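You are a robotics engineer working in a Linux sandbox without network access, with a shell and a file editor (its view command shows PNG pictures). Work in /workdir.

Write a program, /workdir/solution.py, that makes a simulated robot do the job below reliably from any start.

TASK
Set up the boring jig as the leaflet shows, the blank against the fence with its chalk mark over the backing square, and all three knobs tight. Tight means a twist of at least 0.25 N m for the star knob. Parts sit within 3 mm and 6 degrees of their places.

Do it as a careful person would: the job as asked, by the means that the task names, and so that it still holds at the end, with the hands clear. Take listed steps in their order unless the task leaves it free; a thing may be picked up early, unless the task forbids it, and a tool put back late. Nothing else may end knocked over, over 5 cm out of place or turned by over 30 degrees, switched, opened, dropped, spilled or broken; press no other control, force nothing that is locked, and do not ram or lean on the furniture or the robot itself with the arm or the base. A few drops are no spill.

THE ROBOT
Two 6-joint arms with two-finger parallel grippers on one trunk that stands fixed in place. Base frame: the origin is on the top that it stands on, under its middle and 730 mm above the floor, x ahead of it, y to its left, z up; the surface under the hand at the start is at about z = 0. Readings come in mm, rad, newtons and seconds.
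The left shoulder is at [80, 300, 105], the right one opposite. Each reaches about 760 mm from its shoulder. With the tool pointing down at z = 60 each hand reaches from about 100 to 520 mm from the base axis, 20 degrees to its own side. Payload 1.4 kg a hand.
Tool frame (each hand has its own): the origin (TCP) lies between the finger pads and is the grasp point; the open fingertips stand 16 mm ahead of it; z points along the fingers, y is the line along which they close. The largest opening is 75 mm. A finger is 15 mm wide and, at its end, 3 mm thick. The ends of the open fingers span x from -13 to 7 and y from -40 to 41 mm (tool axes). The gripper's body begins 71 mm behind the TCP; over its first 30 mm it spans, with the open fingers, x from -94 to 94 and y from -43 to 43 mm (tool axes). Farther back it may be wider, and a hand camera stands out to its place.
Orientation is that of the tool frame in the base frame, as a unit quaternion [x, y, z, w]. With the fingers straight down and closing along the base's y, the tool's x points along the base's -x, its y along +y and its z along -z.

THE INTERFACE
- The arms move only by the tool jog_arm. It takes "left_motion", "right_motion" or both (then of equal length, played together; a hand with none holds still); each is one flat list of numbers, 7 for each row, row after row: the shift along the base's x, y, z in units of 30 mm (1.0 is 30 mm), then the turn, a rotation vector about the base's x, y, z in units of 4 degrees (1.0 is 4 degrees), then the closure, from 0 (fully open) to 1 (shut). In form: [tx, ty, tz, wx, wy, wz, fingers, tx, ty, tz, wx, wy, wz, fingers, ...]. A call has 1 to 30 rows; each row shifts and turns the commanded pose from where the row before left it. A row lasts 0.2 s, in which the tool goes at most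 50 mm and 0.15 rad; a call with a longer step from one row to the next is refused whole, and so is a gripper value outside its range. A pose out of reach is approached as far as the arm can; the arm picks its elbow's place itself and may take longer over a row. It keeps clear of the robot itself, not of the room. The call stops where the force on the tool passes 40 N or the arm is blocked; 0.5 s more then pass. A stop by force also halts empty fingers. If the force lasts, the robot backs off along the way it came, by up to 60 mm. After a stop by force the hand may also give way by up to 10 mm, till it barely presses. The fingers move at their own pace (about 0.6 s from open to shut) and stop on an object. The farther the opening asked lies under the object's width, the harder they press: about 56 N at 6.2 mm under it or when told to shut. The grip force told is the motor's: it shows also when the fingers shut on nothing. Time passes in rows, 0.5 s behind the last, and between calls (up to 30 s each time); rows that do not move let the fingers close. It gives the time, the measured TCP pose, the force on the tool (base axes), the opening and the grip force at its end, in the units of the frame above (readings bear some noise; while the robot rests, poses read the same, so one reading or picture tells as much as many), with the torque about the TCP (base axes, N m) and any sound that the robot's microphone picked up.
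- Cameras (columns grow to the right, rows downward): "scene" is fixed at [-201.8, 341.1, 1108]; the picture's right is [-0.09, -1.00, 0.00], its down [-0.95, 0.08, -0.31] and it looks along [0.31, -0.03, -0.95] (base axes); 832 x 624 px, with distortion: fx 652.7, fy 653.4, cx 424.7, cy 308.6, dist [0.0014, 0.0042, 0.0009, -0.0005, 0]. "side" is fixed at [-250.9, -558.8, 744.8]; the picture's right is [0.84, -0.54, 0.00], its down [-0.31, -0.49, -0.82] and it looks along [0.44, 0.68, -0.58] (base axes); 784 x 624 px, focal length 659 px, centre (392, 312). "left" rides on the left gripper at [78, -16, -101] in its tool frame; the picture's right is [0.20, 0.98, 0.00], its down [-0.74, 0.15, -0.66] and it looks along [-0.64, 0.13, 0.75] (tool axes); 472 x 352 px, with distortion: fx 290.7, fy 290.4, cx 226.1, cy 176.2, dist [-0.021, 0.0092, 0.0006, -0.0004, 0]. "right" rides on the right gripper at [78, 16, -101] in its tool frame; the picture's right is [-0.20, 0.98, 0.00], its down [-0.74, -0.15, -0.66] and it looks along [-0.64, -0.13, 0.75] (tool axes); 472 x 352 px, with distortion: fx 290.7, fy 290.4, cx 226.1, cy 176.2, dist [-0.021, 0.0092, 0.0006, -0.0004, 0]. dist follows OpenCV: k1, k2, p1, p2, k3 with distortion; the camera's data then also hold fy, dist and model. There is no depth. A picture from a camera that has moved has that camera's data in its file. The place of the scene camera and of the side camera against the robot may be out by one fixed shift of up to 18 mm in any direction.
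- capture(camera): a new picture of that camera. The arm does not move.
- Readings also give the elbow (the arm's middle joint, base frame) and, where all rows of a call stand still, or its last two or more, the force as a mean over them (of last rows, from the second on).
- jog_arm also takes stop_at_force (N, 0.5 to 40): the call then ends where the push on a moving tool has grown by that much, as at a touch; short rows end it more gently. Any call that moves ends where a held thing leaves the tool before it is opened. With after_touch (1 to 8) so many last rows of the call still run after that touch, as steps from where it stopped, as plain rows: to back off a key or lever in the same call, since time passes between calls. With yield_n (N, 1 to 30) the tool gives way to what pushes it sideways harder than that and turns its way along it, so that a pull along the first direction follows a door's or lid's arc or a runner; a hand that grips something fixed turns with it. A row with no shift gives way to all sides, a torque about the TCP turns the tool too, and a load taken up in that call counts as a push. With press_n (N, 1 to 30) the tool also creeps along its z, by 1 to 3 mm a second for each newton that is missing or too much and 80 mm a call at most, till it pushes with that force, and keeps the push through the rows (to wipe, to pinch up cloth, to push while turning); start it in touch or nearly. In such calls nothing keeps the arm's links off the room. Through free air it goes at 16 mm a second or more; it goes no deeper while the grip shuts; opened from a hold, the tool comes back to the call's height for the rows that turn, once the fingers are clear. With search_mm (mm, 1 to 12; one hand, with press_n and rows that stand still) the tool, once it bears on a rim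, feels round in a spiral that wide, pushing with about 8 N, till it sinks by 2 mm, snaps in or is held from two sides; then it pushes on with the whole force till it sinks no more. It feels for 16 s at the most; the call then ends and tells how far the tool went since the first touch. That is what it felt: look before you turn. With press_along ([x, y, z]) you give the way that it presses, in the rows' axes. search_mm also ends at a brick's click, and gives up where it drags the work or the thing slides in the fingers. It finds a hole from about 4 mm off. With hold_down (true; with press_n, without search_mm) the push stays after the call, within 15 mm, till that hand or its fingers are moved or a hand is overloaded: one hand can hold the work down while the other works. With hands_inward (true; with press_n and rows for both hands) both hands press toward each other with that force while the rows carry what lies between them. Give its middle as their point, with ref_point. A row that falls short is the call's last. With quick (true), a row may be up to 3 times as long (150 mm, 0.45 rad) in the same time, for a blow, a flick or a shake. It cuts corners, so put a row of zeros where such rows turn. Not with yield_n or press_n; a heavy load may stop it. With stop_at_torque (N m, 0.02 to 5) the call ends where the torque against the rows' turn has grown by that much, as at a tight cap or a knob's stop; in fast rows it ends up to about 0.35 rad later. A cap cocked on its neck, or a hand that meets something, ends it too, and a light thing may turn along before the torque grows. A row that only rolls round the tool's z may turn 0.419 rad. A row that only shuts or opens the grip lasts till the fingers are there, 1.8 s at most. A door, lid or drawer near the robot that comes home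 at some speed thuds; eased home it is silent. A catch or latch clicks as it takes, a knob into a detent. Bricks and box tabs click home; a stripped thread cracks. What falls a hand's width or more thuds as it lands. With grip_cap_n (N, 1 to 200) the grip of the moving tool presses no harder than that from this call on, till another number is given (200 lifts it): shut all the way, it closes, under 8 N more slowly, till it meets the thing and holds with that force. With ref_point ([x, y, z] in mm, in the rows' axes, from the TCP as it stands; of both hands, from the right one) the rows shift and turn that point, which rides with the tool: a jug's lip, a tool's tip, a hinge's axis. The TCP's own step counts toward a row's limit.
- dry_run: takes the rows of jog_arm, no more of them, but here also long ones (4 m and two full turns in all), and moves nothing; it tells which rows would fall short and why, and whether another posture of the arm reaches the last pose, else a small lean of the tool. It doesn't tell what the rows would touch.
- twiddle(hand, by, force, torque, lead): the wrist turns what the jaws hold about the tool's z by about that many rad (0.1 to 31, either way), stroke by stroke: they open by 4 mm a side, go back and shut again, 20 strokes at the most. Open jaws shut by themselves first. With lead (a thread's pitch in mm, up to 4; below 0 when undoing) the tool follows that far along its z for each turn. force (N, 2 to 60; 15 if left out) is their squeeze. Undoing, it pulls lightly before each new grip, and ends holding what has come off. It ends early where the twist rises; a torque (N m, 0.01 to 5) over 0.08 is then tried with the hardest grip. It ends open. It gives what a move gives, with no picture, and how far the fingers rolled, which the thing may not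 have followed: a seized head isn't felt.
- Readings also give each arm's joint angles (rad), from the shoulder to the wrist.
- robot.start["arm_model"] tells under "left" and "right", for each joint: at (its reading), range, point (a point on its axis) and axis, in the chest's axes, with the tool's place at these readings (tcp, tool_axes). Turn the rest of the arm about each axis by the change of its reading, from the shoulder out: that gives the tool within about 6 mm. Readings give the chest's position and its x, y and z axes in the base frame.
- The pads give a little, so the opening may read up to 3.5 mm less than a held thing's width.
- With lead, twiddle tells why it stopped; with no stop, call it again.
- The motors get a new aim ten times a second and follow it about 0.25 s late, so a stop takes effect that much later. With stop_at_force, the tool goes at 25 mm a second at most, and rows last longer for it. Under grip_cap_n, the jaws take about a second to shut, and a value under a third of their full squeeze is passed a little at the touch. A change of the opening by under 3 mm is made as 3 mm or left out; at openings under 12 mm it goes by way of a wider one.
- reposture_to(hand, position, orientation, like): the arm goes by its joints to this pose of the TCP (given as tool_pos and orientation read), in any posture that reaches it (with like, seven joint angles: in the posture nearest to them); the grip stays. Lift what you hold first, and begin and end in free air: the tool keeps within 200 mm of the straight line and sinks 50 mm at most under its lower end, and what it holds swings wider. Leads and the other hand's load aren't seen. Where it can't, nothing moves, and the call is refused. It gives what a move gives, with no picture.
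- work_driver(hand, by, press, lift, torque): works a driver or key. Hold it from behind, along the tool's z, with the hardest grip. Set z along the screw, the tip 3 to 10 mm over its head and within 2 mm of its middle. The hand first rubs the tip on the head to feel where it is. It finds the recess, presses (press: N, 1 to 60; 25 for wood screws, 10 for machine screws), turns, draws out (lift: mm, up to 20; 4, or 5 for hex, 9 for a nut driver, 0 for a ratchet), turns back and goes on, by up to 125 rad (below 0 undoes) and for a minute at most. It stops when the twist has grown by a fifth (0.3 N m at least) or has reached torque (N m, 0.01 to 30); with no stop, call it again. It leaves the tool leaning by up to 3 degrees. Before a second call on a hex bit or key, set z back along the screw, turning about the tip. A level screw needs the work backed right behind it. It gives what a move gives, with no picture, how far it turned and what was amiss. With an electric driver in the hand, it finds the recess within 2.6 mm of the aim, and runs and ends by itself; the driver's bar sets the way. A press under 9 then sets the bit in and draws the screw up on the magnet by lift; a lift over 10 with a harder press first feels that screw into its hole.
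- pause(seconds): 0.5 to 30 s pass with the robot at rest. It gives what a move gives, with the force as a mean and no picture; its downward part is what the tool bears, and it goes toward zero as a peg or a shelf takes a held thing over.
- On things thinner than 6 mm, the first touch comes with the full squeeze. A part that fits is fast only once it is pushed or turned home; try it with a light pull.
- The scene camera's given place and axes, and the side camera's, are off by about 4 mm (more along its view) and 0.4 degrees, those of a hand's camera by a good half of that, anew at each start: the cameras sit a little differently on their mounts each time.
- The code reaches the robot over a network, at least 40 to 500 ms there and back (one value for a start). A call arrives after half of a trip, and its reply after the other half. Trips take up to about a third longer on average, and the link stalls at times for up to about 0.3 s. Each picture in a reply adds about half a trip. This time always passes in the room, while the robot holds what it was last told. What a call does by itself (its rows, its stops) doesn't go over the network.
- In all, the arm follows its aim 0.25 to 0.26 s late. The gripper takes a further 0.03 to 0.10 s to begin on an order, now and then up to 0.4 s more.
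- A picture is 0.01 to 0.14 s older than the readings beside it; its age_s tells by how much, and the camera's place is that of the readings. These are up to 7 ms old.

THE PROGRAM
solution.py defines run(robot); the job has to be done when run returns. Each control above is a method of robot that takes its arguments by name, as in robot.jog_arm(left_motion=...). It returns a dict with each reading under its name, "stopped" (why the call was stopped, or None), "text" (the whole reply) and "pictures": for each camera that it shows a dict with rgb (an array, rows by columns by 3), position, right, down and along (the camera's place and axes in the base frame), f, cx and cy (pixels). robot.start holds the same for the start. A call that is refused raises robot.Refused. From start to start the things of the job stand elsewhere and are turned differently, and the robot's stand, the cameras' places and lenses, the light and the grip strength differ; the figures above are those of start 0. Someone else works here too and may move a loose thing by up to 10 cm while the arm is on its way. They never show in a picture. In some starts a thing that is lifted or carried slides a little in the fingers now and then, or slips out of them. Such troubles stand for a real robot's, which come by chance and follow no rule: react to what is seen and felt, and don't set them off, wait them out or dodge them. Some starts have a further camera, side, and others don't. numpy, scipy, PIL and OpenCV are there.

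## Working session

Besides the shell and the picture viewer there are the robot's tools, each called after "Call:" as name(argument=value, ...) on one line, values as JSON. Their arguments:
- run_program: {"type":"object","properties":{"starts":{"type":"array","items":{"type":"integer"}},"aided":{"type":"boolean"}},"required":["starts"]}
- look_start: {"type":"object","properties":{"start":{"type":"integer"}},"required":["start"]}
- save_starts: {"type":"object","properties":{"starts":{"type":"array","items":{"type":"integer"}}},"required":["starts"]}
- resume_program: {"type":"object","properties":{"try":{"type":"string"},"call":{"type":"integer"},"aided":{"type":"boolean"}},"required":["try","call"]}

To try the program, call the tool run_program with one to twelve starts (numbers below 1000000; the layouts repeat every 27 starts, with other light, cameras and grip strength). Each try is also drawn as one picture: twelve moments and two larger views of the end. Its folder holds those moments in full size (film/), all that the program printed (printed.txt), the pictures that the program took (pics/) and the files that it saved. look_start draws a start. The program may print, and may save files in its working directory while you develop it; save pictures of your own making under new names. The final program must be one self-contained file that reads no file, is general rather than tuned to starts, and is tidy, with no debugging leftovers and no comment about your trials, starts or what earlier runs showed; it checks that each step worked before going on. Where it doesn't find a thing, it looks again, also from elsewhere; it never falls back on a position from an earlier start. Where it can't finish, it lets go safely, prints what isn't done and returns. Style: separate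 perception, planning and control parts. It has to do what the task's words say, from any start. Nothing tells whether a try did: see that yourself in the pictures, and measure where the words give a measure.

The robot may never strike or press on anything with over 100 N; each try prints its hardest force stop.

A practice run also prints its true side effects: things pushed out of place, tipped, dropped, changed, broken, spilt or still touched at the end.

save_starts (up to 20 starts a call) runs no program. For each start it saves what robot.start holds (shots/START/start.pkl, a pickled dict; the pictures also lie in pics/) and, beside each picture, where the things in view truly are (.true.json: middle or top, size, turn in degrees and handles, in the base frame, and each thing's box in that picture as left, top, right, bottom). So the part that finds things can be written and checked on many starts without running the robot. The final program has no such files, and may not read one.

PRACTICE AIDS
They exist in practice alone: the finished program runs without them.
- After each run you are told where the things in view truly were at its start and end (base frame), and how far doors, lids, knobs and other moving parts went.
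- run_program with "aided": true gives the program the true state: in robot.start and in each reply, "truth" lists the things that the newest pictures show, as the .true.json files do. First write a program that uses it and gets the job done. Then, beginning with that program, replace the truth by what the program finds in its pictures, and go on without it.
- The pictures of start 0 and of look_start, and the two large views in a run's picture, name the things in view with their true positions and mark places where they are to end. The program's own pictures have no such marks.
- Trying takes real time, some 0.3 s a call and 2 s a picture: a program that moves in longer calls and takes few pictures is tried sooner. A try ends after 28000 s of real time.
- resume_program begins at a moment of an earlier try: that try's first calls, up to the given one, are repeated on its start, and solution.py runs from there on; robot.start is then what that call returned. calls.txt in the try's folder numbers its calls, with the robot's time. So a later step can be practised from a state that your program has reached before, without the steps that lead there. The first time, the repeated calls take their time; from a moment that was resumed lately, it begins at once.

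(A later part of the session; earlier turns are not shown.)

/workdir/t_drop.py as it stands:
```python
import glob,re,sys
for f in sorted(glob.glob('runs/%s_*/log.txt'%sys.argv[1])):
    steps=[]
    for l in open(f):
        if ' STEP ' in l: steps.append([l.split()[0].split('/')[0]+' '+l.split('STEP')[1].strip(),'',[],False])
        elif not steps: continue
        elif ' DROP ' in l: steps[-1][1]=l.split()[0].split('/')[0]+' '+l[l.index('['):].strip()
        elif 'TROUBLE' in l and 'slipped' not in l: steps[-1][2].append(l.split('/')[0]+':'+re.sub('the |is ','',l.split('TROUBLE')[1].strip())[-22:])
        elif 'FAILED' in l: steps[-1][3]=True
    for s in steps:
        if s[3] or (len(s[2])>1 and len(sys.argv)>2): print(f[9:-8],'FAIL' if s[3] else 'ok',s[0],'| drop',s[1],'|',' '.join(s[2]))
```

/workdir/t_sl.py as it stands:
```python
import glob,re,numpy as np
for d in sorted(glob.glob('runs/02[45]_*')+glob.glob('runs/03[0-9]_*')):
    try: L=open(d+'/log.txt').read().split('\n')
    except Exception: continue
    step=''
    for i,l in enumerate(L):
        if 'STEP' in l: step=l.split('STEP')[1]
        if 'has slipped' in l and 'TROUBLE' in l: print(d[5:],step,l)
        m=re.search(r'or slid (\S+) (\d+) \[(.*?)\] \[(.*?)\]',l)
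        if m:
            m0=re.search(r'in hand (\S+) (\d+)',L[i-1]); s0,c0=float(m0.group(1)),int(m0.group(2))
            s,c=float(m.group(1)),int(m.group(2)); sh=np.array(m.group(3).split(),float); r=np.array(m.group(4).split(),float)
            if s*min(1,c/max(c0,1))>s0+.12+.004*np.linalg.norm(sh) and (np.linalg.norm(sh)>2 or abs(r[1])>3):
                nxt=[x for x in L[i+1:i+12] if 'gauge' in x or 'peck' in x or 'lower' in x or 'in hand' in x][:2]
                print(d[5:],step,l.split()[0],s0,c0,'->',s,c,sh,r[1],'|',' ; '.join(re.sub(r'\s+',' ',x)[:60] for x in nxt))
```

Call:
run_program(starts=[265,267,269,259,243,248,254,256,262,263,264,266])

```text
start 265: the program ran to its end; ended at 1419 s after 598 calls; force stops 0; side effects: none; picture: runs/034_start265/film.png
truly, at the start (base frame, mm): backing square middle [73.0, 77.0, 6.0], turned -107.0 degrees; beech fence middle [423.0, 150.0, 15.0], turned -90.0 degrees; washer middle [326.0, 459.0, 25.0], turned -84.0 degrees; stop pin middle [149.0, 241.0, 18.0], turned 167.0 degrees; washer middle [276.0, 454.0, 25.0], turned -84.0 degrees; stop pin middle [149.0, 104.0, 18.0], turned -170.0 degrees; opener blank middle [304.0, -139.0, 11.0], turned 138.0 degrees; heel block middle [111.0, -125.0, 13.0], turned 10.0 degrees; clamp bar middle [403.0, -104.0, 7.0], turned 3.0 degrees; star knob middle [470.0, 475.0, 12.0], turned 68.0 degrees; star knob middle [450.0, 401.0, 12.0], turned 52.0 degrees; star knob middle [333.0, 396.0, 27.0], turned -84.0 degrees; cross screwdriver middle [338.0, -325.0, 15.0], turned 0.0 degrees; knob board middle [337.0, 428.0, 14.0], turned -84.0 degrees; jig base middle [278.0, 150.0, 41.0], turned -90.0 degrees; cast opener middle [258.0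, -415.0, 17.0], turned 0.0 degrees
truly, at the end (base frame, mm): backing square middle [289.0, 180.0, 32.0], turned 0.0 degrees; beech fence middle [333.0, 150.0, 53.0], turned -91.0 degrees; washer middle [332.0, 35.0, 69.0], turned -159.0 degrees; stop pin middle [289.0, 70.0, 40.0], turned 31.0 degrees; washer middle [333.0, 265.0, 69.0], turned -129.0 degrees; stop pin middle [290.0, 222.0, 40.0], turned -124.0 degrees; opener blank middle [290.0, 145.0, 49.0], turned -91.0 degrees; heel block middle [210.0, 117.0, 47.0], turned 89.0 degrees; clamp bar middle [244.0, 116.0, 67.0], turned -91.0 degrees; star knob middle [333.0, 265.0, 83.0], turned -137.0 degrees; star knob middle [332.0, 35.0, 83.0], turned -71.0 degrees; star knob middle [244.0, 116.0, 86.0], turned 35.0 degrees; cast opener middle [258.0, -415.0, 17.0], turned 0.0 degrees; stop holder middle [208.0, 385.0, 10.0], turned -90.0 degrees; knob board middle [337.0, 428.0, 14.0], turned -84.0 degrees; cross screwdriver middle [338.0, -325.0, 15.0], turned 0.0 degrees
The jig is set up.

start 267: the program ran to its end; ended at 1423 s after 577 calls; force stops 0; side effects: none; picture: runs/034_start267/film.png
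truly, at the start (base frame, mm): backing square middle [60.0, 129.0, 6.0], turned 26.0 degrees; beech fence middle [420.0, 370.0, 15.0], turned -94.0 degrees; washer middle [371.0, 671.0, 25.0], turned -107.0 degrees; stop pin middle [102.0, 486.0, 18.0], turned -144.0 degrees; washer middle [323.0, 686.0, 25.0], turned -107.0 degrees; stop pin middle [15.0, 573.0, 18.0], turned 12.0 degrees; opener blank middle [360.0, 50.0, 11.0], turned -30.0 degrees; heel block middle [419.0, 155.0, 13.0], turned 101.0 degrees; clamp bar middle [262.0, 166.0, 7.0], turned -92.0 degrees; star knob middle [437.0, 694.0, 14.0], turned 164.0 degrees; star knob middle [435.0, 615.0, 27.0], turned 93.0 degrees; star knob middle [310.0, 595.0, 27.0], turned 177.0 degrees; cross screw middle [463.0, -298.0, 24.0], turned -90.0 degrees; cross screw middle [463.0, -342.0, 24.0], turned -90.0 degrees; screw block middle [463.0, -320.0, 11.0], turned -90.0 degrees; jig base middle [278.0, 350.0, 41.0], turned -90.0 degrees
truly, at the end (base frame, mm): backing square middle [289.0, 380.0, 32.0], turned -180.0 degrees; beech fence middle [332.0, 351.0, 53.0], turned -90.0 degrees; washer middle [331.0, 236.0, 69.0], turned 178.0 degrees; stop pin middle [289.0, 421.0, 40.0], turned -146.0 degrees; washer middle [332.0, 465.0, 69.0], turned -137.0 degrees; stop pin middle [288.0, 269.0, 40.0], turned -92.0 degrees; opener blank middle [289.0, 345.0, 49.0], turned -90.0 degrees; heel block middle [209.0, 316.0, 47.0], turned 90.0 degrees; clamp bar middle [244.0, 315.0, 67.0], turned -90.0 degrees; star knob middle [243.0, 315.0, 86.0], turned -89.0 degrees; star knob middle [332.0, 465.0, 83.0], turned -67.0 degrees; star knob middle [332.0, 235.0, 83.0], turned -18.0 degrees; cross screw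 middle [463.0, -298.0, 24.0], turned -90.0 degrees; cross screw middle [463.0, -342.0, 24.0], turned -90.0 degrees; screw block middle [463.0, -320.0, 11.0], turned -90.0 degrees; thumb nut middle [463.0, -453.0, 23.0], turned -90.0 degrees
The jig is set up.

start 269: the program ran to its end; ended at 1393 s after 599 calls; force stops 0; side effects: none; picture: runs/034_start269/film.png
truly, at the start (base frame, mm): backing square middle [22.0, 128.0, 6.0], turned -154.0 degrees; beech fence middle [376.0, 224.0, 15.0], turned -97.0 degrees; washer middle [298.0, 570.0, 25.0], turned -91.0 degrees; stop pin middle [481.0, 493.0, 18.0], turned 55.0 degrees; washer middle [248.0, 571.0, 25.0], turned -91.0 degrees; stop pin middle [80.0, 611.0, 10.0], turned -9.0 degrees; opener blank middle [289.0, -39.0, 11.0], turned -63.0 degrees; heel block middle [122.0, 79.0, 13.0], turned 77.0 degrees; clamp bar middle [120.0, -22.0, 7.0], turned 157.0 degrees; star knob middle [358.0, 569.0, 27.0], turned -91.0 degrees; star knob middle [407.0, 487.0, 12.0], turned -45.0 degrees; star knob middle [297.0, 506.0, 27.0], turned -91.0 degrees; cross screw middle [413.0, -348.0, 24.0], turned -90.0 degrees; screw block middle [413.0, -370.0, 11.0], turned -90.0 degrees; cross screw middle [413.0, -392.0, 24.0], turned -90.0 degrees; knob board middle [306.0, 538.0, 14.0], turned -91.0 degrees
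truly, at the end (base frame, mm): backing square middle [239.0, 329.0, 32.0], turned 0.0 degrees; beech fence middle [281.0, 300.0, 53.0], turned -90.0 degrees; washer middle [282.0, 415.0, 69.0], turned -121.0 degrees; stop pin middle [239.0, 371.0, 40.0], turned 57.0 degrees; washer middle [282.0, 185.0, 69.0], turned -166.0 degrees; stop pin middle [238.0, 219.0, 40.0], turned -71.0 degrees; opener blank middle [238.0, 294.0, 49.0], turned -90.0 degrees; heel block middle [160.0, 265.0, 47.0], turned 90.0 degrees; clamp bar middle [193.0, 265.0, 67.0], turned -90.0 degrees; star knob middle [282.0, 185.0, 83.0], turned 49.0 degrees; star knob middle [193.0, 265.0, 86.0], turned -148.0 degrees; star knob middle [282.0, 415.0, 83.0], turned 107.0 degrees; cross screw middle [413.0, -348.0, 24.0], turned -90.0 degrees; screw block middle [413.0, -370.0, 11.0], turned -90.0 degrees; cross screw middle [413.0, -392.0, 24.0], turned -90.0 degrees; cross screwdriver middle [288.0, -175.0, 15.0], turned 0.0 degrees
Trying again: the star knob has moved.
The jig is set up.

start 259: the program ran to its end; ended at 1404 s after 624 calls; force stops 0; side effects: none; picture: runs/034_start259/film.png
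truly, at the start (base frame, mm): backing square middle [210.0, -154.0, 6.0], turned -71.0 degrees; beech fence middle [428.0, 21.0, 15.0], turned -87.0 degrees; washer middle [319.0, 319.0, 25.0], turned -88.0 degrees; stop pin middle [443.0, 434.0, 18.0], turned 106.0 degrees; washer middle [269.0, 317.0, 25.0], turned -88.0 degrees; stop pin middle [99.0, -6.0, 18.0], turned -86.0 degrees; opener blank middle [258.0, -310.0, 11.0], turned 89.0 degrees; heel block middle [133.0, -189.0, 13.0], turned -141.0 degrees; clamp bar middle [431.0, -192.0, 7.0], turned -145.0 degrees; star knob middle [412.0, 362.0, 14.0], turned 112.0 degrees; star knob middle [492.0, 307.0, 12.0], turned 124.0 degrees; star knob middle [365.0, 236.0, 27.0], turned -180.0 degrees; knob board middle [328.0, 287.0, 14.0], turned -88.0 degrees; cross screwdriver middle [338.0, -425.0, 15.0], turned 0.0 degrees; stop holder middle [208.0, 285.0, 10.0], turned -90.0 degrees; cast opener middle [258.0, -515.0, 17.0], turned 0.0 degrees
truly, at the end (base frame, mm): backing square middle [288.0, 80.0, 32.0], turned -1.0 degrees; beech fence middle [331.0, 50.0, 53.0], turned -91.0 degrees; washer middle [329.0, -65.0, 69.0], turned -149.0 degrees; stop pin middle [289.0, 121.0, 40.0], turned 44.0 degrees; washer middle [332.0, 164.0, 69.0], turned -118.0 degrees; stop pin middle [287.0, -31.0, 40.0], turned 18.0 degrees; opener blank middle [287.0, 44.0, 49.0], turned -91.0 degrees; heel block middle [208.0, 16.0, 47.0], turned 89.0 degrees; clamp bar middle [242.0, 16.0, 67.0], turned -91.0 degrees; star knob middle [329.0, -66.0, 83.0], turned -130.0 degrees; star knob middle [333.0, 164.0, 83.0], turned -67.0 degrees; star knob middle [242.0, 16.0, 86.0], turned -20.0 degrees; cast opener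 middle [258.0, -515.0, 17.0], turned 0.0 degrees; stop holder middle [208.0, 285.0, 10.0], turned -90.0 degrees; cross screwdriver middle [338.0, -425.0, 15.0], turned 0.0 degrees; knob board middle [328.0, 287.0, 14.0], turned -88.0 degrees
The jig is set up.

start 243: the program ran to its end; ended at 1455 s after 606 calls; force stops 0; side effects: none; picture: runs/034_start243/film.png
truly, at the start (base frame, mm): backing square middle [171.0, 40.0, 6.0], turned -85.0 degrees; beech fence middle [369.0, 344.0, 15.0], turned -85.0 degrees; washer middle [267.0, 607.0, 25.0], turned -86.0 degrees; stop pin middle [104.0, 613.0, 18.0], turned -111.0 degrees; washer middle [217.0, 604.0, 25.0], turned -86.0 degrees; stop pin middle [75.0, 560.0, 10.0], turned 146.0 degrees; opener blank middle [295.0, 62.0, 11.0], turned -11.0 degrees; heel block middle [187.0, -104.0, 13.0], turned 69.0 degrees; clamp bar middle [356.0, -50.0, 7.0], turned 27.0 degrees; star knob middle [413.0, 613.0, 12.0], turned -4.0 degrees; star knob middle [425.0, 546.0, 12.0], turned -1.0 degrees; star knob middle [304.0, 550.0, 27.0], turned 74.0 degrees; cross screw middle [413.0, -348.0, 24.0], turned -90.0 degrees; screw block middle [413.0, -370.0, 11.0], turned -90.0 degrees; cross screw middle [413.0, -392.0, 24.0], turned -90.0 degrees; jig leaflet middle [536.0, 248.0, 133.0], turned -87.0 degrees
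truly, at the end (base frame, mm): backing square middle [238.0, 330.0, 32.0], turned 0.0 degrees; beech fence middle [281.0, 301.0, 53.0], turned -90.0 degrees; washer middle [281.0, 415.0, 69.0], turned -115.0 degrees; stop pin middle [238.0, 371.0, 40.0], turned -150.0 degrees; washer middle [281.0, 185.0, 69.0], turned -177.0 degrees; stop pin middle [238.0, 220.0, 40.0], turned 154.0 degrees; opener blank middle [238.0, 295.0, 49.0], turned -90.0 degrees; heel block middle [159.0, 265.0, 47.0], turned 90.0 degrees; clamp bar middle [192.0, 266.0, 67.0], turned 90.0 degrees; star knob middle [282.0, 415.0, 83.0], turned 166.0 degrees; star knob middle [193.0, 265.0, 86.0], turned -94.0 degrees; star knob middle [281.0, 185.0, 83.0], turned -131.0 degrees; oak backboard middle [268.0, -500.0, 41.0], turned -90.0 degrees; knob board middle [275.0, 575.0, 14.0], turned -87.0 degrees; jig base middle [228.0, 300.0, 41.0], turned -90.0 degrees; stop holder middle [26.0, 490.0, 10.0], turned -126.0 degrees
The jig is set up.

start 248: the program ran to its end; ended at 1382 s after 590 calls; force stops 0; side effects: none; picture: runs/034_start248/film.png
truly, at the start (base frame, mm): backing square middle [29.0, -155.0, 6.0], turned 169.0 degrees; beech fence middle [369.0, -21.0, 15.0], turned -87.0 degrees; washer middle [267.0, 298.0, 25.0], turned -91.0 degrees; stop pin middle [387.0, 168.0, 18.0], turned -171.0 degrees; washer middle [217.0, 299.0, 25.0], turned -91.0 degrees; stop pin middle [101.0, -6.0, 18.0], turned -149.0 degrees; opener blank middle [224.0, -303.0, 11.0], turned -145.0 degrees; heel block middle [435.0, -237.0, 13.0], turned 25.0 degrees; clamp bar middle [364.0, -322.0, 7.0], turned -77.0 degrees; star knob middle [408.0,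 286.0, 12.0], turned 141.0 degrees; star knob middle [326.0, 233.0, 27.0], turned -91.0 degrees; star knob middle [266.0, 234.0, 27.0], turned -91.0 degrees; knob board middle [275.0, 266.0, 14.0], turned -91.0 degrees; cross screwdriver middle [288.0, -475.0, 15.0], turned 0.0 degrees; stop holder middle [158.0, 235.0, 10.0], turned -90.0 degrees; jig leaflet middle [561.0, 26.0, 133.0], turned -89.0 degrees
truly, at the end (base frame, mm): backing square middle [239.0, 29.0, 32.0], turned 180.0 degrees; beech fence middle [282.0, 0.0, 53.0], turned -91.0 degrees; washer middle [282.0, -115.0, 69.0], turned -150.0 degrees; stop pin middle [239.0, 70.0, 40.0], turned 130.0 degrees; washer middle [283.0, 114.0, 69.0], turned -120.0 degrees; stop pin middle [238.0, -81.0, 40.0], turned 30.0 degrees; opener blank middle [239.0, -5.0, 49.0], turned -91.0 degrees; heel block middle [160.0, -35.0, 47.0], turned 89.0 degrees; clamp bar middle [193.0, -36.0, 67.0], turned -90.0 degrees; star knob middle [281.0, -116.0, 83.0], turned -139.0 degrees; star knob middle [283.0, 114.0, 83.0], turned 105.0 degrees; star knob middle [193.0, -35.0, 86.0], turned 37.0 degrees; knob board middle [275.0, 266.0, 14.0], turned -91.0 degrees; cross screwdriver middle [288.0, -475.0, 15.0], turned 0.0 degrees; cast opener middle [208.0, -565.0, 17.0], turned 0.0 degrees; stop holder middle [158.0, 235.0, 10.0], turned -90.0 degrees
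The jig is set up.

start 254: the program ran to its end; ended at 1431 s after 606 calls; force stops 0; side effects: none; picture: runs/034_start254/film.png
truly, at the start (base frame, mm): backing square middle [-4.0, 179.0, 6.0], turned -77.0 degrees; beech fence middle [373.0, 218.0, 15.0], turned -94.0 degrees; washer middle [268.0, 605.0, 25.0], turned -89.0 degrees; stop pin middle [131.0, 633.0, 18.0], turned 12.0 degrees; washer middle [218.0, 604.0, 25.0], turned -89.0 degrees; stop pin middle [314.0, 692.0, 18.0], turned -42.0 degrees; opener blank middle [201.0, 49.0, 11.0], turned -80.0 degrees; heel block middle [145.0, -98.0, 13.0], turned 156.0 degrees; clamp bar middle [109.0, 10.0, 7.0], turned 158.0 degrees; star knob middle [429.0, 588.0, 12.0], turned 89.0 degrees; star knob middle [419.0, 504.0, 12.0], turned -180.0 degrees; star knob middle [269.0, 541.0, 27.0], turned -89.0 degrees; cross screw middle [413.0, -348.0, 24.0], turned -90.0 degrees; screw block middle [413.0, -370.0, 11.0], turned -90.0 degrees; cross screw middle [413.0, -392.0, 24.0], turned -90.0 degrees; jig leaflet middle [571.0, 290.0, 133.0], turned -94.0 degrees
truly, at the end (base frame, mm): backing square middle [238.0, 330.0, 32.0], turned 90.0 degrees; beech fence middle [281.0, 301.0, 53.0], turned -90.0 degrees; washer middle [281.0, 185.0, 69.0], turned -178.0 degrees; stop pin middle [238.0, 219.0, 40.0], turned -96.0 degrees; washer middle [281.0, 415.0, 69.0], turned -134.0 degrees; stop pin middle [238.0, 371.0, 40.0], turned -40.0 degrees; opener blank middle [238.0, 294.0, 49.0], turned -90.0 degrees; heel block middle [159.0, 266.0, 47.0], turned -90.0 degrees; clamp bar middle [192.0, 266.0, 67.0], turned -90.0 degrees; star knob middle [281.0, 185.0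, 83.0], turned -130.0 degrees; star knob middle [282.0, 415.0, 83.0], turned 47.0 degrees; star knob middle [193.0, 265.0, 86.0], turned 31.0 degrees; stop holder middle [158.0, 535.0, 10.0], turned -90.0 degrees; oak backboard middle [268.0, -500.0, 41.0], turned -90.0 degrees; knob board middle [276.0, 573.0, 14.0], turned -89.0 degrees; jig base middle [228.0, 300.0, 41.0], turned -90.0 degrees
Trying again: the backing square has moved.
The jig is set up.

start 256: the program ran to its end; ended at 1466 s after 636 calls; force stops 0; side effects: none; picture: runs/034_start256/film.png
truly, at the start (base frame, mm): backing square middle [83.0, -157.0, 6.0], turned -179.0 degrees; beech fence middle [441.0, -63.0, 15.0], turned -77.0 degrees; washer middle [329.0, 234.0, 25.0], turned -95.0 degrees; stop pin middle [320.0, 302.0, 18.0], turned 125.0 degrees; washer middle [279.0, 238.0, 25.0], turned -95.0 degrees; stop pin middle [66.0, -67.0, 18.0], turned 108.0 degrees; opener blank middle [270.0, -332.0, 11.0], turned 9.0 degrees; heel block middle [387.0, -271.0, 13.0], turned 21.0 degrees; clamp bar middle [457.0, -314.0, 7.0], turned -3.0 degrees; star knob middle [471.0, 224.0, 12.0], turned -76.0 degrees; star knob middle [468.0, 127.0, 12.0], turned 177.0 degrees; star knob middle [373.0, 190.0, 27.0], turned 86.0 degrees; knob board middle [334.0, 201.0, 14.0], turned -95.0 degrees; stop holder middle [208.0, 185.0, 10.0], turned -90.0 degrees; cross screwdriver middle [338.0, -525.0, 15.0], turned 0.0 degrees; jig base middle [278.0, -50.0, 41.0], turned -90.0 degrees
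truly, at the end (base frame, mm): backing square middle [288.0, -20.0, 32.0], turned 180.0 degrees; beech fence middle [332.0, -51.0, 53.0], turned -90.0 degrees; washer middle [332.0, -165.0, 69.0], turned -141.0 degrees; stop pin middle [289.0, 21.0, 40.0], turned 80.0 degrees; stop pin middle [288.0, -131.0, 40.0], turned -135.0 degrees; opener blank middle [289.0, -56.0, 49.0], turned -90.0 degrees; heel block middle [209.0, -85.0, 47.0], turned 90.0 degrees; clamp bar middle [243.0, -85.0, 67.0], turned 90.0 degrees; star knob middle [331.0, -165.0, 83.0], turned 50.0 degrees; star knob middle [333.0, 65.0, 83.0], turned -11.0 degrees; star knob middle [243.0, -85.0, 86.0], turned -154.0 degrees; cross screwdriver middle [338.0, -525.0, 15.0], turned 0.0 degrees; cast opener middle [258.0, -615.0, 17.0], turned 0.0 degrees; knob board middle [334.0, 201.0, 14.0], turned -95.0 degrees; stop holder middle [208.0, 185.0, 10.0], turned -90.0 degrees; cross screw middle [463.0, -698.0, 24.0], turned -90.0 degrees
Trying again: the backing square has moved.
Trying again: the fence has slipped.
The jig is set up.

start 262: the program ran to its end; ended at 1281 s after 583 calls; force stops 0; side effects: none; picture: runs/034_start262/film.png
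truly, at the start (base frame, mm): backing square middle [171.0, -148.0, 6.0], turned -161.0 degrees; beech fence middle [467.0, 161.0, 15.0], turned 102.0 degrees; washer middle [333.0, 494.0, 25.0], turned -95.0 degrees; stop pin middle [474.0, 535.0, 18.0], turned -42.0 degrees; washer middle [283.0, 498.0, 25.0], turned -95.0 degrees; stop pin middle [129.0, 368.0, 18.0], turned -112.0 degrees; opener blank middle [342.0, -150.0, 11.0], turned -83.0 degrees; heel block middle [291.0, -12.0, 13.0], turned -98.0 degrees; clamp bar middle [461.0, -62.0, 7.0], turned 63.0 degrees; star knob middle [470.0, 446.0, 12.0], turned 7.0 degrees; star knob middle [391.0, 407.0, 27.0], turned 19.0 degrees; star knob middle [328.0, 430.0, 27.0], turned -95.0 degrees; cross screwdriver middle [338.0, -275.0, 15.0], turned 0.0 degrees; cast opener middle [258.0, -365.0, 17.0], turned 0.0 degrees; cross screw middle [463.0, -448.0, 24.0], turned -90.0 degrees; stop holder middle [208.0, 435.0, 10.0], turned -90.0 degrees
truly, at the end (base frame, mm): backing square middle [289.0, 230.0, 32.0], turned -90.0 degrees; beech fence middle [332.0, 199.0, 53.0], turned 90.0 degrees; washer middle [331.0, 85.0, 69.0], turned -155.0 degrees; stop pin middle [289.0, 271.0, 40.0], turned -81.0 degrees; washer middle [333.0, 314.0, 69.0], turned -140.0 degrees; stop pin middle [288.0, 119.0, 40.0], turned 82.0 degrees; opener blank middle [289.0, 196.0, 49.0], turned -90.0 degrees; heel block middle [210.0, 165.0, 47.0], turned -91.0 degrees; clamp bar middle [243.0, 164.0, 67.0], turned 90.0 degrees; star knob middle [333.0, 314.0, 83.0], turned 166.0 degrees; star knob middle [332.0, 85.0, 83.0], turned 169.0 degrees; star knob middle [244.0, 165.0, 86.0], turned 22.0 degrees; stop holder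 middle [208.0, 435.0, 10.0], turned -90.0 degrees; cast opener middle [258.0, -365.0, 17.0], turned 0.0 degrees; knob board middle [339.0, 462.0, 14.0], turned -95.0 degrees; oak backboard middle [318.0, -600.0, 41.0], turned -90.0 degrees
The jig is set up.

start 263: the program ran to its end; ended at 1492 s after 600 calls; force stops 0; side effects: none; picture: runs/034_start263/film.png
truly, at the start (base frame, mm): backing square middle [228.0, -156.0, 6.0], turned 45.0 degrees; beech fence middle [400.0, 76.0, 15.0], turned -82.0 degrees; washer middle [285.0, 327.0, 25.0], turned -90.0 degrees; stop pin middle [166.0, 406.0, 18.0], turned -34.0 degrees; washer middle [235.0, 327.0, 25.0], turned -90.0 degrees; stop pin middle [29.0, 135.0, 18.0], turned -71.0 degrees; opener blank middle [189.0, -244.0, 11.0], turned 12.0 degrees; heel block middle [90.0, -87.0, 13.0], turned 59.0 degrees; clamp bar middle [348.0, -213.0, 7.0], turned -33.0 degrees; star knob middle [403.0, 380.0, 12.0], turned -128.0 degrees; star knob middle [416.0, 306.0, 12.0], turned -164.0 degrees; star knob middle [345.0, 291.0, 27.0], turned 4.0 degrees; knob board middle [293.0, 295.0, 14.0], turned -90.0 degrees; cross screwdriver middle [288.0, -425.0, 15.0], turned 0.0 degrees; jig leaflet middle [569.0, 159.0, 133.0], turned -93.0 degrees; stop holder middle [158.0, 285.0, 10.0], turned -90.0 degrees
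truly, at the end (base frame, mm): backing square middle [239.0, 80.0, 32.0], turned 89.0 degrees; beech fence middle [282.0, 50.0, 53.0], turned -91.0 degrees; stop pin middle [240.0, 121.0, 40.0], turned -122.0 degrees; stop pin middle [238.0, -31.0, 40.0], turned -178.0 degrees; opener blank middle [239.0, 45.0, 49.0], turned -91.0 degrees; heel block middle [160.0, 17.0, 47.0], turned 89.0 degrees; clamp bar middle [193.0, 15.0, 67.0], turned -91.0 degrees; star knob middle [194.0, 16.0, 86.0], turned -25.0 degrees; star knob middle [281.0, -65.0, 83.0], turned -11.0 degrees; star knob middle [284.0, 165.0, 83.0], turned 161.0 degrees; cast opener middle [208.0, -515.0, 17.0], turned 0.0 degrees; stop holder middle [158.0, 285.0, 10.0], turned -90.0 degrees; cross screwdriver middle [288.0, -425.0, 15.0], turned 0.0 degrees; knob board middle [293.0, 295.0, 14.0], turned -90.0 degrees; cross screw middle [413.0, -598.0, 24.0], turned -90.0 degrees; screw block middle [413.0, -620.0, 11.0], turned -90.0 degrees
Trying again: the stop pin is not where it was.
Trying again: the clamp bar has moved.
The jig is set up.

start 264: the program ran to its end; ended at 1486 s after 613 calls; force stops 0; side effects: none; picture: runs/034_start264/film.png
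truly, at the start (base frame, mm): backing square middle [207.0, -113.0, 6.0], turned 24.0 degrees; beech fence middle [409.0, 154.0, 15.0], turned -92.0 degrees; washer middle [335.0, 427.0, 25.0], turned -90.0 degrees; stop pin middle [134.0, 182.0, 18.0], turned -90.0 degrees; washer middle [285.0, 427.0, 25.0], turned -90.0 degrees; stop pin middle [120.0, 412.0, 18.0], turned 22.0 degrees; opener blank middle [297.0, -212.0, 11.0], turned 155.0 degrees; heel block middle [408.0, -151.0, 13.0], turned 17.0 degrees; clamp bar middle [367.0, -54.0, 7.0], turned 57.0 degrees; star knob middle [460.0, 415.0, 12.0], turned 180.0 degrees; star knob middle [438.0, 361.0, 15.0], turned 130.0 degrees; star knob middle [295.0, 356.0, 27.0], turned 166.0 degrees; cross screwdriver middle [338.0, -325.0, 15.0], turned 0.0 degrees; stop holder middle [208.0, 385.0, 10.0], turned -90.0 degrees; knob board middle [343.0, 395.0, 14.0], turned -90.0 degrees; cast opener middle [258.0, -415.0, 17.0], turned 0.0 degrees
truly, at the end (base frame, mm): backing square middle [288.0, 180.0, 32.0], turned 90.0 degrees; beech fence middle [331.0, 151.0, 53.0], turned -90.0 degrees; washer middle [331.0, 265.0, 69.0], turned -119.0 degrees; stop pin middle [288.0, 221.0, 40.0], turned 165.0 degrees; washer middle [332.0, 36.0, 69.0], turned -164.0 degrees; stop pin middle [289.0, 69.0, 40.0], turned -129.0 degrees; opener blank middle [288.0, 144.0, 49.0], turned -90.0 degrees; heel block middle [209.0, 114.0, 47.0], turned 90.0 degrees; clamp bar middle [243.0, 116.0, 67.0], turned 91.0 degrees; star knob middle [332.0, 35.0, 83.0], turned -17.0 degrees; star knob middle [243.0, 115.0, 86.0], turned -95.0 degrees; star knob middle [331.0, 265.0, 83.0], turned -16.0 degrees; cast opener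 middle [258.0, -415.0, 17.0], turned 0.0 degrees; stop holder middle [208.0, 385.0, 10.0], turned -90.0 degrees; knob board middle [343.0, 395.0, 14.0], turned -90.0 degrees; cross screwdriver middle [338.0, -325.0, 15.0], turned 0.0 degrees
The jig is set up.

start 266: the program ran to its end; ended at 1706 s after 636 calls; force stops 0; side effects: none; picture: runs/034_start266/film.png
truly, at the start (base frame, mm): backing square middle [293.0, -1.0, 6.0], turned -108.0 degrees; beech fence middle [449.0, 220.0, 15.0], turned -89.0 degrees; washer middle [351.0, 549.0, 25.0], turned -57.0 degrees; stop pin middle [101.0, 512.0, 18.0], turned 86.0 degrees; washer middle [309.0, 521.0, 25.0], turned -57.0 degrees; stop pin middle [148.0, 509.0, 18.0], turned 132.0 degrees; opener blank middle [142.0, -140.0, 11.0], turned -25.0 degrees; heel block middle [465.0, 0.0, 13.0], turned 150.0 degrees; clamp bar middle [44.0, 113.0, 7.0], turned -167.0 degrees; star knob middle [420.0, 595.0, 27.0], turned 128.0 degrees; star knob middle [473.0, 489.0, 19.0], turned -154.0 degrees; star knob middle [340.0, 454.0, 27.0], turned -130.0 degrees; cross screwdriver middle [338.0, -225.0, 15.0], turned 0.0 degrees; cross screw middle [463.0, -398.0, 24.0], turned -90.0 degrees; stop holder middle [208.0, 485.0, 10.0], turned -90.0 degrees; cast opener middle [258.0, -315.0, 17.0], turned 0.0 degrees
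truly, at the end (base frame, mm): backing square middle [289.0, 280.0, 32.0], turned -90.0 degrees; beech fence middle [333.0, 250.0, 53.0], turned -90.0 degrees; washer middle [332.0, 135.0, 69.0], turned -133.0 degrees; stop pin middle [289.0, 321.0, 40.0], turned 58.0 degrees; washer middle [332.0, 364.0, 69.0], turned -90.0 degrees; stop pin middle [289.0, 169.0, 40.0], turned 26.0 degrees; opener blank middle [290.0, 244.0, 49.0], turned -90.0 degrees; heel block middle [210.0, 216.0, 47.0], turned 90.0 degrees; clamp bar middle [244.0, 216.0, 67.0], turned -90.0 degrees; star knob middle [333.0, 365.0, 83.0], turned -136.0 degrees; star knob middle [244.0, 215.0, 86.0], turned -79.0 degrees; star knob middle [332.0, 135.0, 83.0], turned -10.0 degrees; stop holder middle [208.0, 485.0, 10.0], turned -90.0 degrees; oak backboard middle [318.0, -550.0, 41.0], turned -90.0 degrees; cast opener middle [258.0, -315.0, 17.0], turned 0.0 degrees; knob board middle [381.0, 531.0, 14.0], turned -58.0 degrees
The jig is set up.
```

```bash
cd /workdir; cp solution.py final_034.py; ls runs/034_start263 runs/034_start263/film; cat runs/034_start263/printed.txt; tail -3 runs/034_start263/calls.txt | cut -c1-200
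```

```text
runs/034_start263:
calls.txt
film
film.png
pics
printed.txt
solution.py

runs/034_start263/film:
00_0s.png
01_67s.png
02_114s.png
03_168s.png
04_236s.png
05_340s.png
06_551s.png
07_767s.png
08_955s.png
09_1123s.png
10_1313s.png
11_1492s.png
Trying again: the stop pin is not where it was.
Trying again: the clamp bar has moved.
The jig is set up.
598 1484.8 s jog_arm
599 1485.9 s jog_arm
600 1492.0 s jog_arm
```

View /workdir/runs/034_start263/film.png

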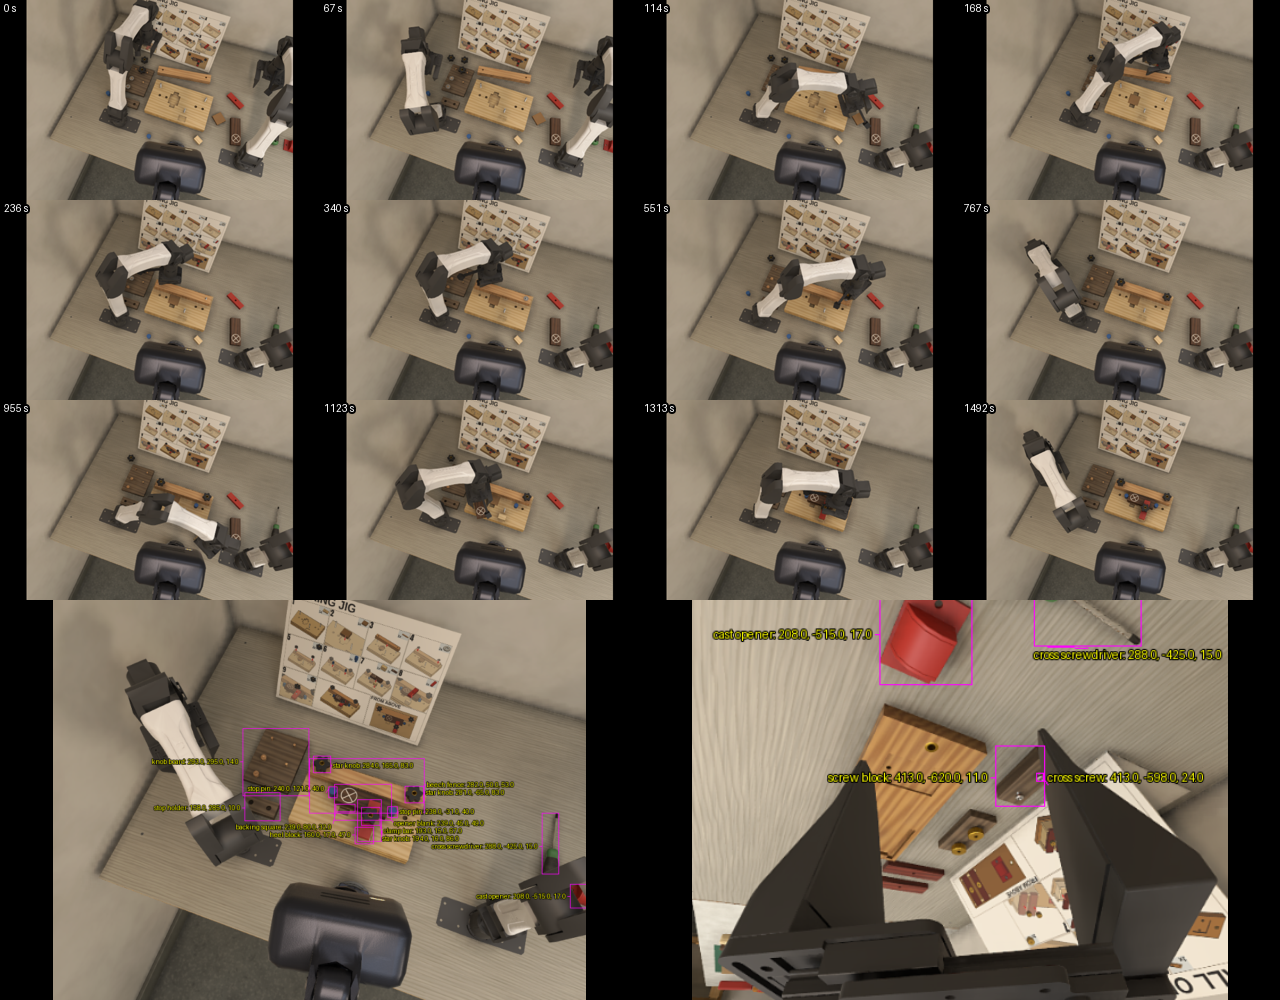

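```bash
cd /workdir; python3 t_drop.py 033 all | cut -c1-230
```

```text
start12 ok 109 left washer | drop 120 [332.64 367.73  93.34] | 155:washer not in its seat 159:asher not where it was 163:asher not where it was
start12 FAIL 269 right washer | drop  | 332:no washer to be seen 396:no washer to be seen 461:no washer to be seen 524:no washer to be seen 587:no washer to be seen
start12 FAIL 975 blank | drop 992 [238.13  70.24 120.75] | 1002:blank not where it was 1011:blank not under hand 1015:blank not where it was 1023:blank has moved
start12 FAIL 1075 clamp star knob | drop 1090 [336.92 187.47 147.58] | 1098:rasp reaches star knob 1100:rasp reaches star knob 1102:rasp reaches star knob 1104:rasp reaches star knob
start14 FAIL 185 right washer | drop  | 189:asher not where it was 246:no washer to be seen 305:no washer to be seen 367:no washer to be seen 425:no washer to be seen
start14 FAIL 593 right stop pin | drop  | 598:grasp reaches stop pin 603:grasp reaches stop pin 608:grasp reaches stop pin 614:grasp reaches stop pin 619:grasp reaches stop pin
start14 ok 830 clamp star knob | drop 853 [238.46   0.94 133.51] | 838:ar knob not under hand 842:ar knob not under hand 865:ar knob not under hand
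start15 ok 535 heel block | drop 545 [207.84 163.59  63.82] | 558:ow can; nothing moved) 562:l block not under hand
start15 FAIL 793 clamp star knob | drop  | 795:rasp reaches star knob 797:rasp reaches star knob 799:rasp reaches star knob 801:rasp reaches star knob 803:rasp reaches star knob
start2 FAIL 69 fence | drop 79 [328.3  348.93 101.61] | 88:ow can; nothing moved) 92:fence not where it was 99:fence not where it was 109:fence not where it was 116:fence not where it was
start22 FAIL 23 backing square | drop 36 [180.91  92.77 106.1 ] | 44:reaches backing square 46:reaches backing square 48:reaches backing square 50:reaches backing square
start22 ok 292 left stop pin | drop 308 [203.92 258.47 114.89] | 318:top pin not under hand 322:top pin not under hand
start22 FAIL 351 right stop pin | drop  | 355:top pin not under hand 359:top pin not under hand 363:top pin not under hand 381:hing on their way down 387:p pin not where it was
start22 FAIL 387 heel block | drop 402 [207.5   51.2   73.68] | 391:re no free way for arm 459:asp reaches heel block 480:asp reaches heel block 501:asp reaches heel block
start22 FAIL 633 clamp star knob | drop  | 635:rasp reaches star knob 637:rasp reaches star knob 639:rasp reaches star knob 641:rasp reaches star knob 643:rasp reaches star knob
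start24 FAIL 341 right star knob | drop 354 [294.8  487.76 134.08] | 389:rasp reaches star knob 391:rasp reaches star knob 393:rasp reaches star knob 395:rasp reaches star knob
start24 FAIL 648 blank | drop 660 [350.23 225.05 104.26] | 670:blank not under hand 674:blank not where it was 750:no blank to be seen 806:no blank to be seen
start24 FAIL 806 clamp bar | drop 820 [260.19 167.06 103.83] | 830:p bar not where it was 854:rasp reaches clamp bar 862:amp bar not under hand 866:rasp reaches clamp bar
start24 FAIL 866 clamp star knob | drop  | 868:rasp reaches star knob 870:rasp reaches star knob 872:rasp reaches star knob 874:rasp reaches star knob 876:rasp reaches star knob
start3 FAIL 63 fence | drop 83 [329.45 445.93 101.2 ] | 67:fence not under hand 72:fence has moved 92:ow can; nothing moved) 97:fence not under hand 101:fence not where it was
start4 FAIL 166 right washer | drop  | 170:asher not where it was 251:no washer to be seen 313:no washer to be seen 375:no washer to be seen 438:no washer to be seen
start4 FAIL 573 right stop pin | drop 598 [159.65 144.85  35.97] | 606:grasp reaches stop pin 608:grasp reaches stop pin 610:grasp reaches stop pin 612:grasp reaches stop pin
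start4 FAIL 612 heel block | drop 623 [ 359.1 -164.5  144.6] | 633:block not where it was 693: heel block to be seen 755: heel block to be seen 817: heel block to be seen
start4 FAIL 959 clamp star knob | drop 987 [404.4  136.53 113.26] | 963: knob not where it was 995:rasp reaches star knob 997:rasp reaches star knob 999:rasp reaches star knob
start8 FAIL 208 right washer | drop  | 212:washer not under hand 216:asher not where it was 222:asher not where it was 228:asher not where it was 234:asher not where it was
start8 FAIL 280 right star knob | drop 290 [305.01 115.1  113.17] | 300: knob not where it was 306:ar knob not under hand 311:re no free way for arm 315:ar knob not under hand
start8 FAIL 366 right stop pin | drop 411 [206.21 -72.93 117.05] | 421:p pin not where it was 473:no stop pin to be seen 526:no stop pin to be seen 580:no stop pin to be seen
start9 FAIL 205 right washer | drop  | 219:hing on their way down 223:o grasp reaches washer 225:o grasp reaches washer 227:o grasp reaches washer 229:o grasp reaches washer
start9 FAIL 583 clamp bar | drop 594 [ 292.08 -165.57  132.13] | 604:clamp bar has moved 608:p bar not where it was 617:amp bar not under hand 621:p bar not where it was
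```

```bash
cd /workdir; python3 t_sl.py 2>&1 | tail -30 | cut -c1-200; grep -l "has slipped" runs/0[12]*_*/log.txt runs/03[01]*/log.txt
```

```text
033_start4  blank 849/2841 0.61 198 -> 0.79 196 [ 1.08  0.09 -2.37] 1.36 | 850/2845 lower [ 0.78 -0.24 2. ] [-0.2 0.3 0. ] ; 851/2847 lower [0.03 2.04 0.74] [ 0.5 -0.1 1.2]
033_start4  blank 872/2901 0.22 324 -> 0.52 332 [ 1.09 -0.06  3.19] -0.36 | 878/2918 peck (0, 0, 0) [-1.25 -0.19 -9.69] [-1. -1.4 -1.9] ; 879/2920 lower [-0.15 -0.27 3.23] [-1.7 -2. -1.7]
033_start4  clamp bar 927/3016 TROUBLE the clamp bar has slipped
033_start4  clamp star knob 993/3184 TROUBLE the star knob has slipped
033_start8  backing square 61/163 TROUBLE the backing square has slipped
033_start8  fence 113/260 TROUBLE the fence has slipped
033_start8  left washer 183/380 TROUBLE the washer has slipped
033_start8  left star knob 253/524 TROUBLE the star knob has slipped
033_start8  right star knob 296/596 TROUBLE the star knob has slipped
033_start8  left stop pin 334/747 TROUBLE the stop pin has slipped
033_start8  left stop pin 350/782 0.52 48 -> 0.71 49 [-2.41  0.31  2.83] -0.8 | 352/788 gauge [-0.04 -1.08 -3.09] [0.4 0.9 0.1] ; 353/790 gauge [ 0.49 -0.56 -3.48] [ 1.3 -1.9 5.4]
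033_start8  right stop pin 417/863 TROUBLE the stop pin has slipped
033_start8  heel block 599/1622 TROUBLE the heel block has slipped
033_start8  blank 640/1693 TROUBLE the blank has slipped
033_start8  clamp bar 694/1783 TROUBLE the clamp bar has slipped
033_start8  clamp star knob 757/1918 TROUBLE the star knob has slipped
033_start9  backing square 76/182 TROUBLE the backing square has slipped
033_start9  fence 134/279 TROUBLE the fence has slipped
033_start9  left washer 183/382 TROUBLE the washer has slipped
033_start9  left washer 194/411 0.44 48 -> 0.66 43 [ 1.84 -0.12 -2.19] 0.59 | 196/417 gauge [ 0.1 -0.53 0.6 ] [-1.1 1.1 2.4] ; 200/424 peck (0, 0, 0) [ 0.45 0.29 -6.91] [ 0.7 -0.6 0.6]
033_start9  left star knob 246/554 TROUBLE the star knob has slipped
033_start9  right star knob 287/631 TROUBLE the star knob has slipped
033_start9  left stop pin 352/769 TROUBLE the stop pin has slipped
033_start9  right stop pin 399/866 TROUBLE the stop pin has slipped
033_start9  heel block 481/1037 TROUBLE the heel block has slipped
033_start9  heel block 493/1066 0.5 85 -> 0.73 91 [-0.44 -0.07  3.39] -2.36 | 495/1074 gauge [ 0.65 1.52 -0.48] [0.9 0.4 3. ] ; 500/1083 peck (0, 0, 0) [-0.07 0.51 -0.5 ] [1.3 0.9 4.6]
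033_start9  blank 525/1131 TROUBLE the blank has slipped
033_start9  blank 536/1154 0.22 283 -> 0.61 283 [3.74 0.06 0.99] 5.83 | 537/1159 lower [-0.2 -0.12 2.28] [0.7 2.7 1.2] ; 538/1161 lower [-0.76 -0.34 2.51] [0. 0.4 1.6]
033_start9  clamp bar 600/1300 TROUBLE the clamp bar has slipped
033_start9  clamp star knob 639/1415 TROUBLE the star knob has slipped
runs/024_start136/log.txt
runs/024_start142/log.txt
runs/024_start149/log.txt
runs/025_start171/log.txt
runs/030_start214/log.txt
runs/031_start226/log.txt
```

```bash
cd /workdir; for r in 024_start136 024_start142 024_start149 025_start171 030_start214 031_start226; do echo == $r; grep -n -B9 -A3 "has slipped" runs/$r/log.txt | grep -v "settle\|creep\| base " | cut -c1-190; done
```

```text
== 024_start136
623-716/1530   slid 1.41 0.82 0.83 1.0 [-1.38 -0.83  0.05]
624-716/1530  plan right 0 0.65 43 True 21.0 [ 35. -35.  29.]
625-717/1533     travel 2 [-1.37 -4.15  0.03]
626-718/1533   examine clamp bar [1.26 0.74 0.81 1.26 0.74 0.81] [ 0.08  0.28  0.55 -0.04  0.05 -0.03]
627-718/1533   slid 1.27 0.74 0.81 1.0 [0.05 0.29 0.6 ]
630-722/1540     gripped 27.7 28 52.5
631-723/1542    stopped: stopped in row 3 (right hand): the held thing left the tool; the commanded pose is now the measured one 6.57 [ 0.4 -0.3 -0.8]
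632:723/1542 FREE HAND 0.0 Trouble('the clamp bar has slipped')
633:727/1547 TROUBLE the clamp bar has slipped
634-728/1549     travel 2 [ 0.08 -0.59  1.29]
635-729/1549   examine clamp bar [1.4  0.81 0.84 0.34 0.24 0.53] [ 0.52  5.91 -0.81  0.02 -0.27  0.08]
636-729/1549   slid 1.4 0.82 0.84 1.0 [ 0.52  5.91 -0.82]
== 024_start142
172-158/340   examine washer [1.08 0.79 0.52 1.08 0.79 0.52] [-0.16 -0.67  0.03 -0.01  0.03  0.  ]
173-158/340   examine knob board [0.43 0.41 0.4  0.43 0.41 0.4 ] [-0.34 -0.81 -0.44  0.06  0.08 -0.19]
179-165/351     gripped 21.9 24 60.2
180-167/356    stopped: stopped in row 11 (left hand): the held thing left the tool; the commanded pose is now the measured one 145.98 [ 0.3 -1.4 -0.7]
181:167/356 FREE HAND 0.0 Trouble('the washer has slipped')
182:171/362 TROUBLE the washer has slipped
183-172/368     travel 23 [-0.46  0.04 -0.41]
184-173/368   examine washer [0.64 0.57 0.44 0.05 0.15 0.14] [10.48 13.66 -0.04  0.09 -0.04 -0.  ]
185-173/368  plan left 0 3.79 33 True 7.0 [115.   53.4  34.5]
== 024_start149
415-477/1119  plan left 0 2.79 61 True 20.5 [  4.5 -10.9  12.5]
416-478/1126     travel 14 [0.94 1.85 1.46]
417-479/1126   examine blank [0.96 0.56 0.67 0.85 0.5  0.69] [-0.01  1.08  1.45 -0.04  0.03 -0.27]
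418-479/1126   slid 0.96 0.56 0.67 1.0 [-0.03  1.05  1.52]
419-479/1126   examine knob board [0.65 0.54 0.46 0.48 0.44 0.47] [ 1.93  0.61 -0.89  0.04 -0.   -0.17]
422-483/1135     gripped 45.5 46 51.6
423-485/1137    stopped: stopped in row 1 (left hand): the held thing left the tool; the commanded pose is now the measured one 73.62 [-0.1  0.1 -0.5]
424:485/1137 FREE HAND 0.0 Trouble('the blank has slipped')
425:489/1142 TROUBLE the blank has slipped
426-490/1147     travel 14 [-0.39 -0.28  0.76]
427-491/1147   examine blank [1.04 0.61 0.66 1.03 0.6  0.66] [-2.32 -0.37 -1.7   0.27  0.19 -2.71]
428-491/1147   slid 1.05 0.62 0.66 1.0 [-2.26 -0.42 -1.94]
== 025_start171
95-82/201     travel 7 [1.69 1.04 1.84]
96-83/201   examine fence [1.28 0.75 0.88 1.27 0.74 0.88] [ 0.51  0.16  0.79  0.03  0.13 -0.01]
97-83/201   slid 1.28 0.75 0.88 0.07 [0.5 0.1 0.8]
102-89/211     gripped 39.8 40 54.7
103-91/214    stopped: stopped in row 4 (right hand): the held thing left the tool; the commanded pose is now the measured one 92.7 [ 0.2  0.4 -0.1]
104:91/214 FREE HAND 0.0 Trouble('the fence has slipped')
105:95/220 TROUBLE the fence has slipped
106-96/223     travel 9 [ 0.6  -0.05  0.6 ]
107-97/223   examine fence [1.13 0.66 0.75 0.14 0.11 0.5 ] [ 7.53  0.99 -2.81  0.76 -1.38  3.37]
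108-97/223   slid 1.14 0.66 0.75 0.32 [ 7.5   1.03 -2.85]
== 030_start214
67-60/178     travel 9 [-0.22  0.44 -0.45]
68-61/178   examine fence [1.33 0.78 0.81 1.1  0.64 0.79] [ 0.51 -0.99  0.65 -0.08  0.   -0.18]
69-61/178   slid 1.34 0.78 0.81 0.07 [ 0.47 -0.67  0.66]
70-61/178   examine heel block [0.94 0.57 0.63 0.6  0.44 0.53] [ 0.97 -2.52  0.03 -0.02 -0.03 -0.91]
74-66/189     gripped 39.6 40 59.3
75-68/193    stopped: stopped in row 4 (left hand): the held thing left the tool; the commanded pose is now the measured one 107.94 [-6.6  1.4 -2.8]
76:68/193 FREE HAND 0.0 Trouble('the fence has slipped')
77:72/198 TROUBLE the fence has slipped
78-73/202     travel 9 [ 0.46 -0.14 -0.39]
79-74/202   examine fence [1.07 0.62 0.85 0.19 0.13 0.57] [ 2.5  -2.11 -2.17 -0.38 -1.72 -5.2 ]
80-74/202   slid 1.09 0.63 0.85 0.9 [ 2.55 -2.06 -2.22]
== 031_start226
416-473/1131     travel 33 [ 0.02  0.78 -0.71]
417-474/1131   examine clamp bar [1.37 0.8  0.76 1.37 0.8  0.76] [0.77 0.16 0.26 0.14 0.05 0.28]
418-474/1131   slid 1.39 0.81 0.76 1.0 [0.76 0.1  0.14]
423-480/1141     gripped 27.5 28 53.7
424-481/1143    stopped: stopped in row 3 (right hand): the held thing left the tool; the commanded pose is now the measured one 5.65 [-0.4 -1.2 -0.7]
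425:481/1143 FREE HAND 0.0 Trouble('the clamp bar has slipped')
426:485/1148 TROUBLE the clamp bar has slipped
427-486/1150     travel 3 [-0.76  1.08  1.  ]
428-487/1150   examine clamp bar [1.08 0.63 0.81 1.06 0.62 0.81] [-1.42 -0.34 -2.93  0.07 -0.03 -0.61]
429-487/1150   slid 1.1 0.64 0.81 1.0 [-1.37 -0.42 -3.16]
```

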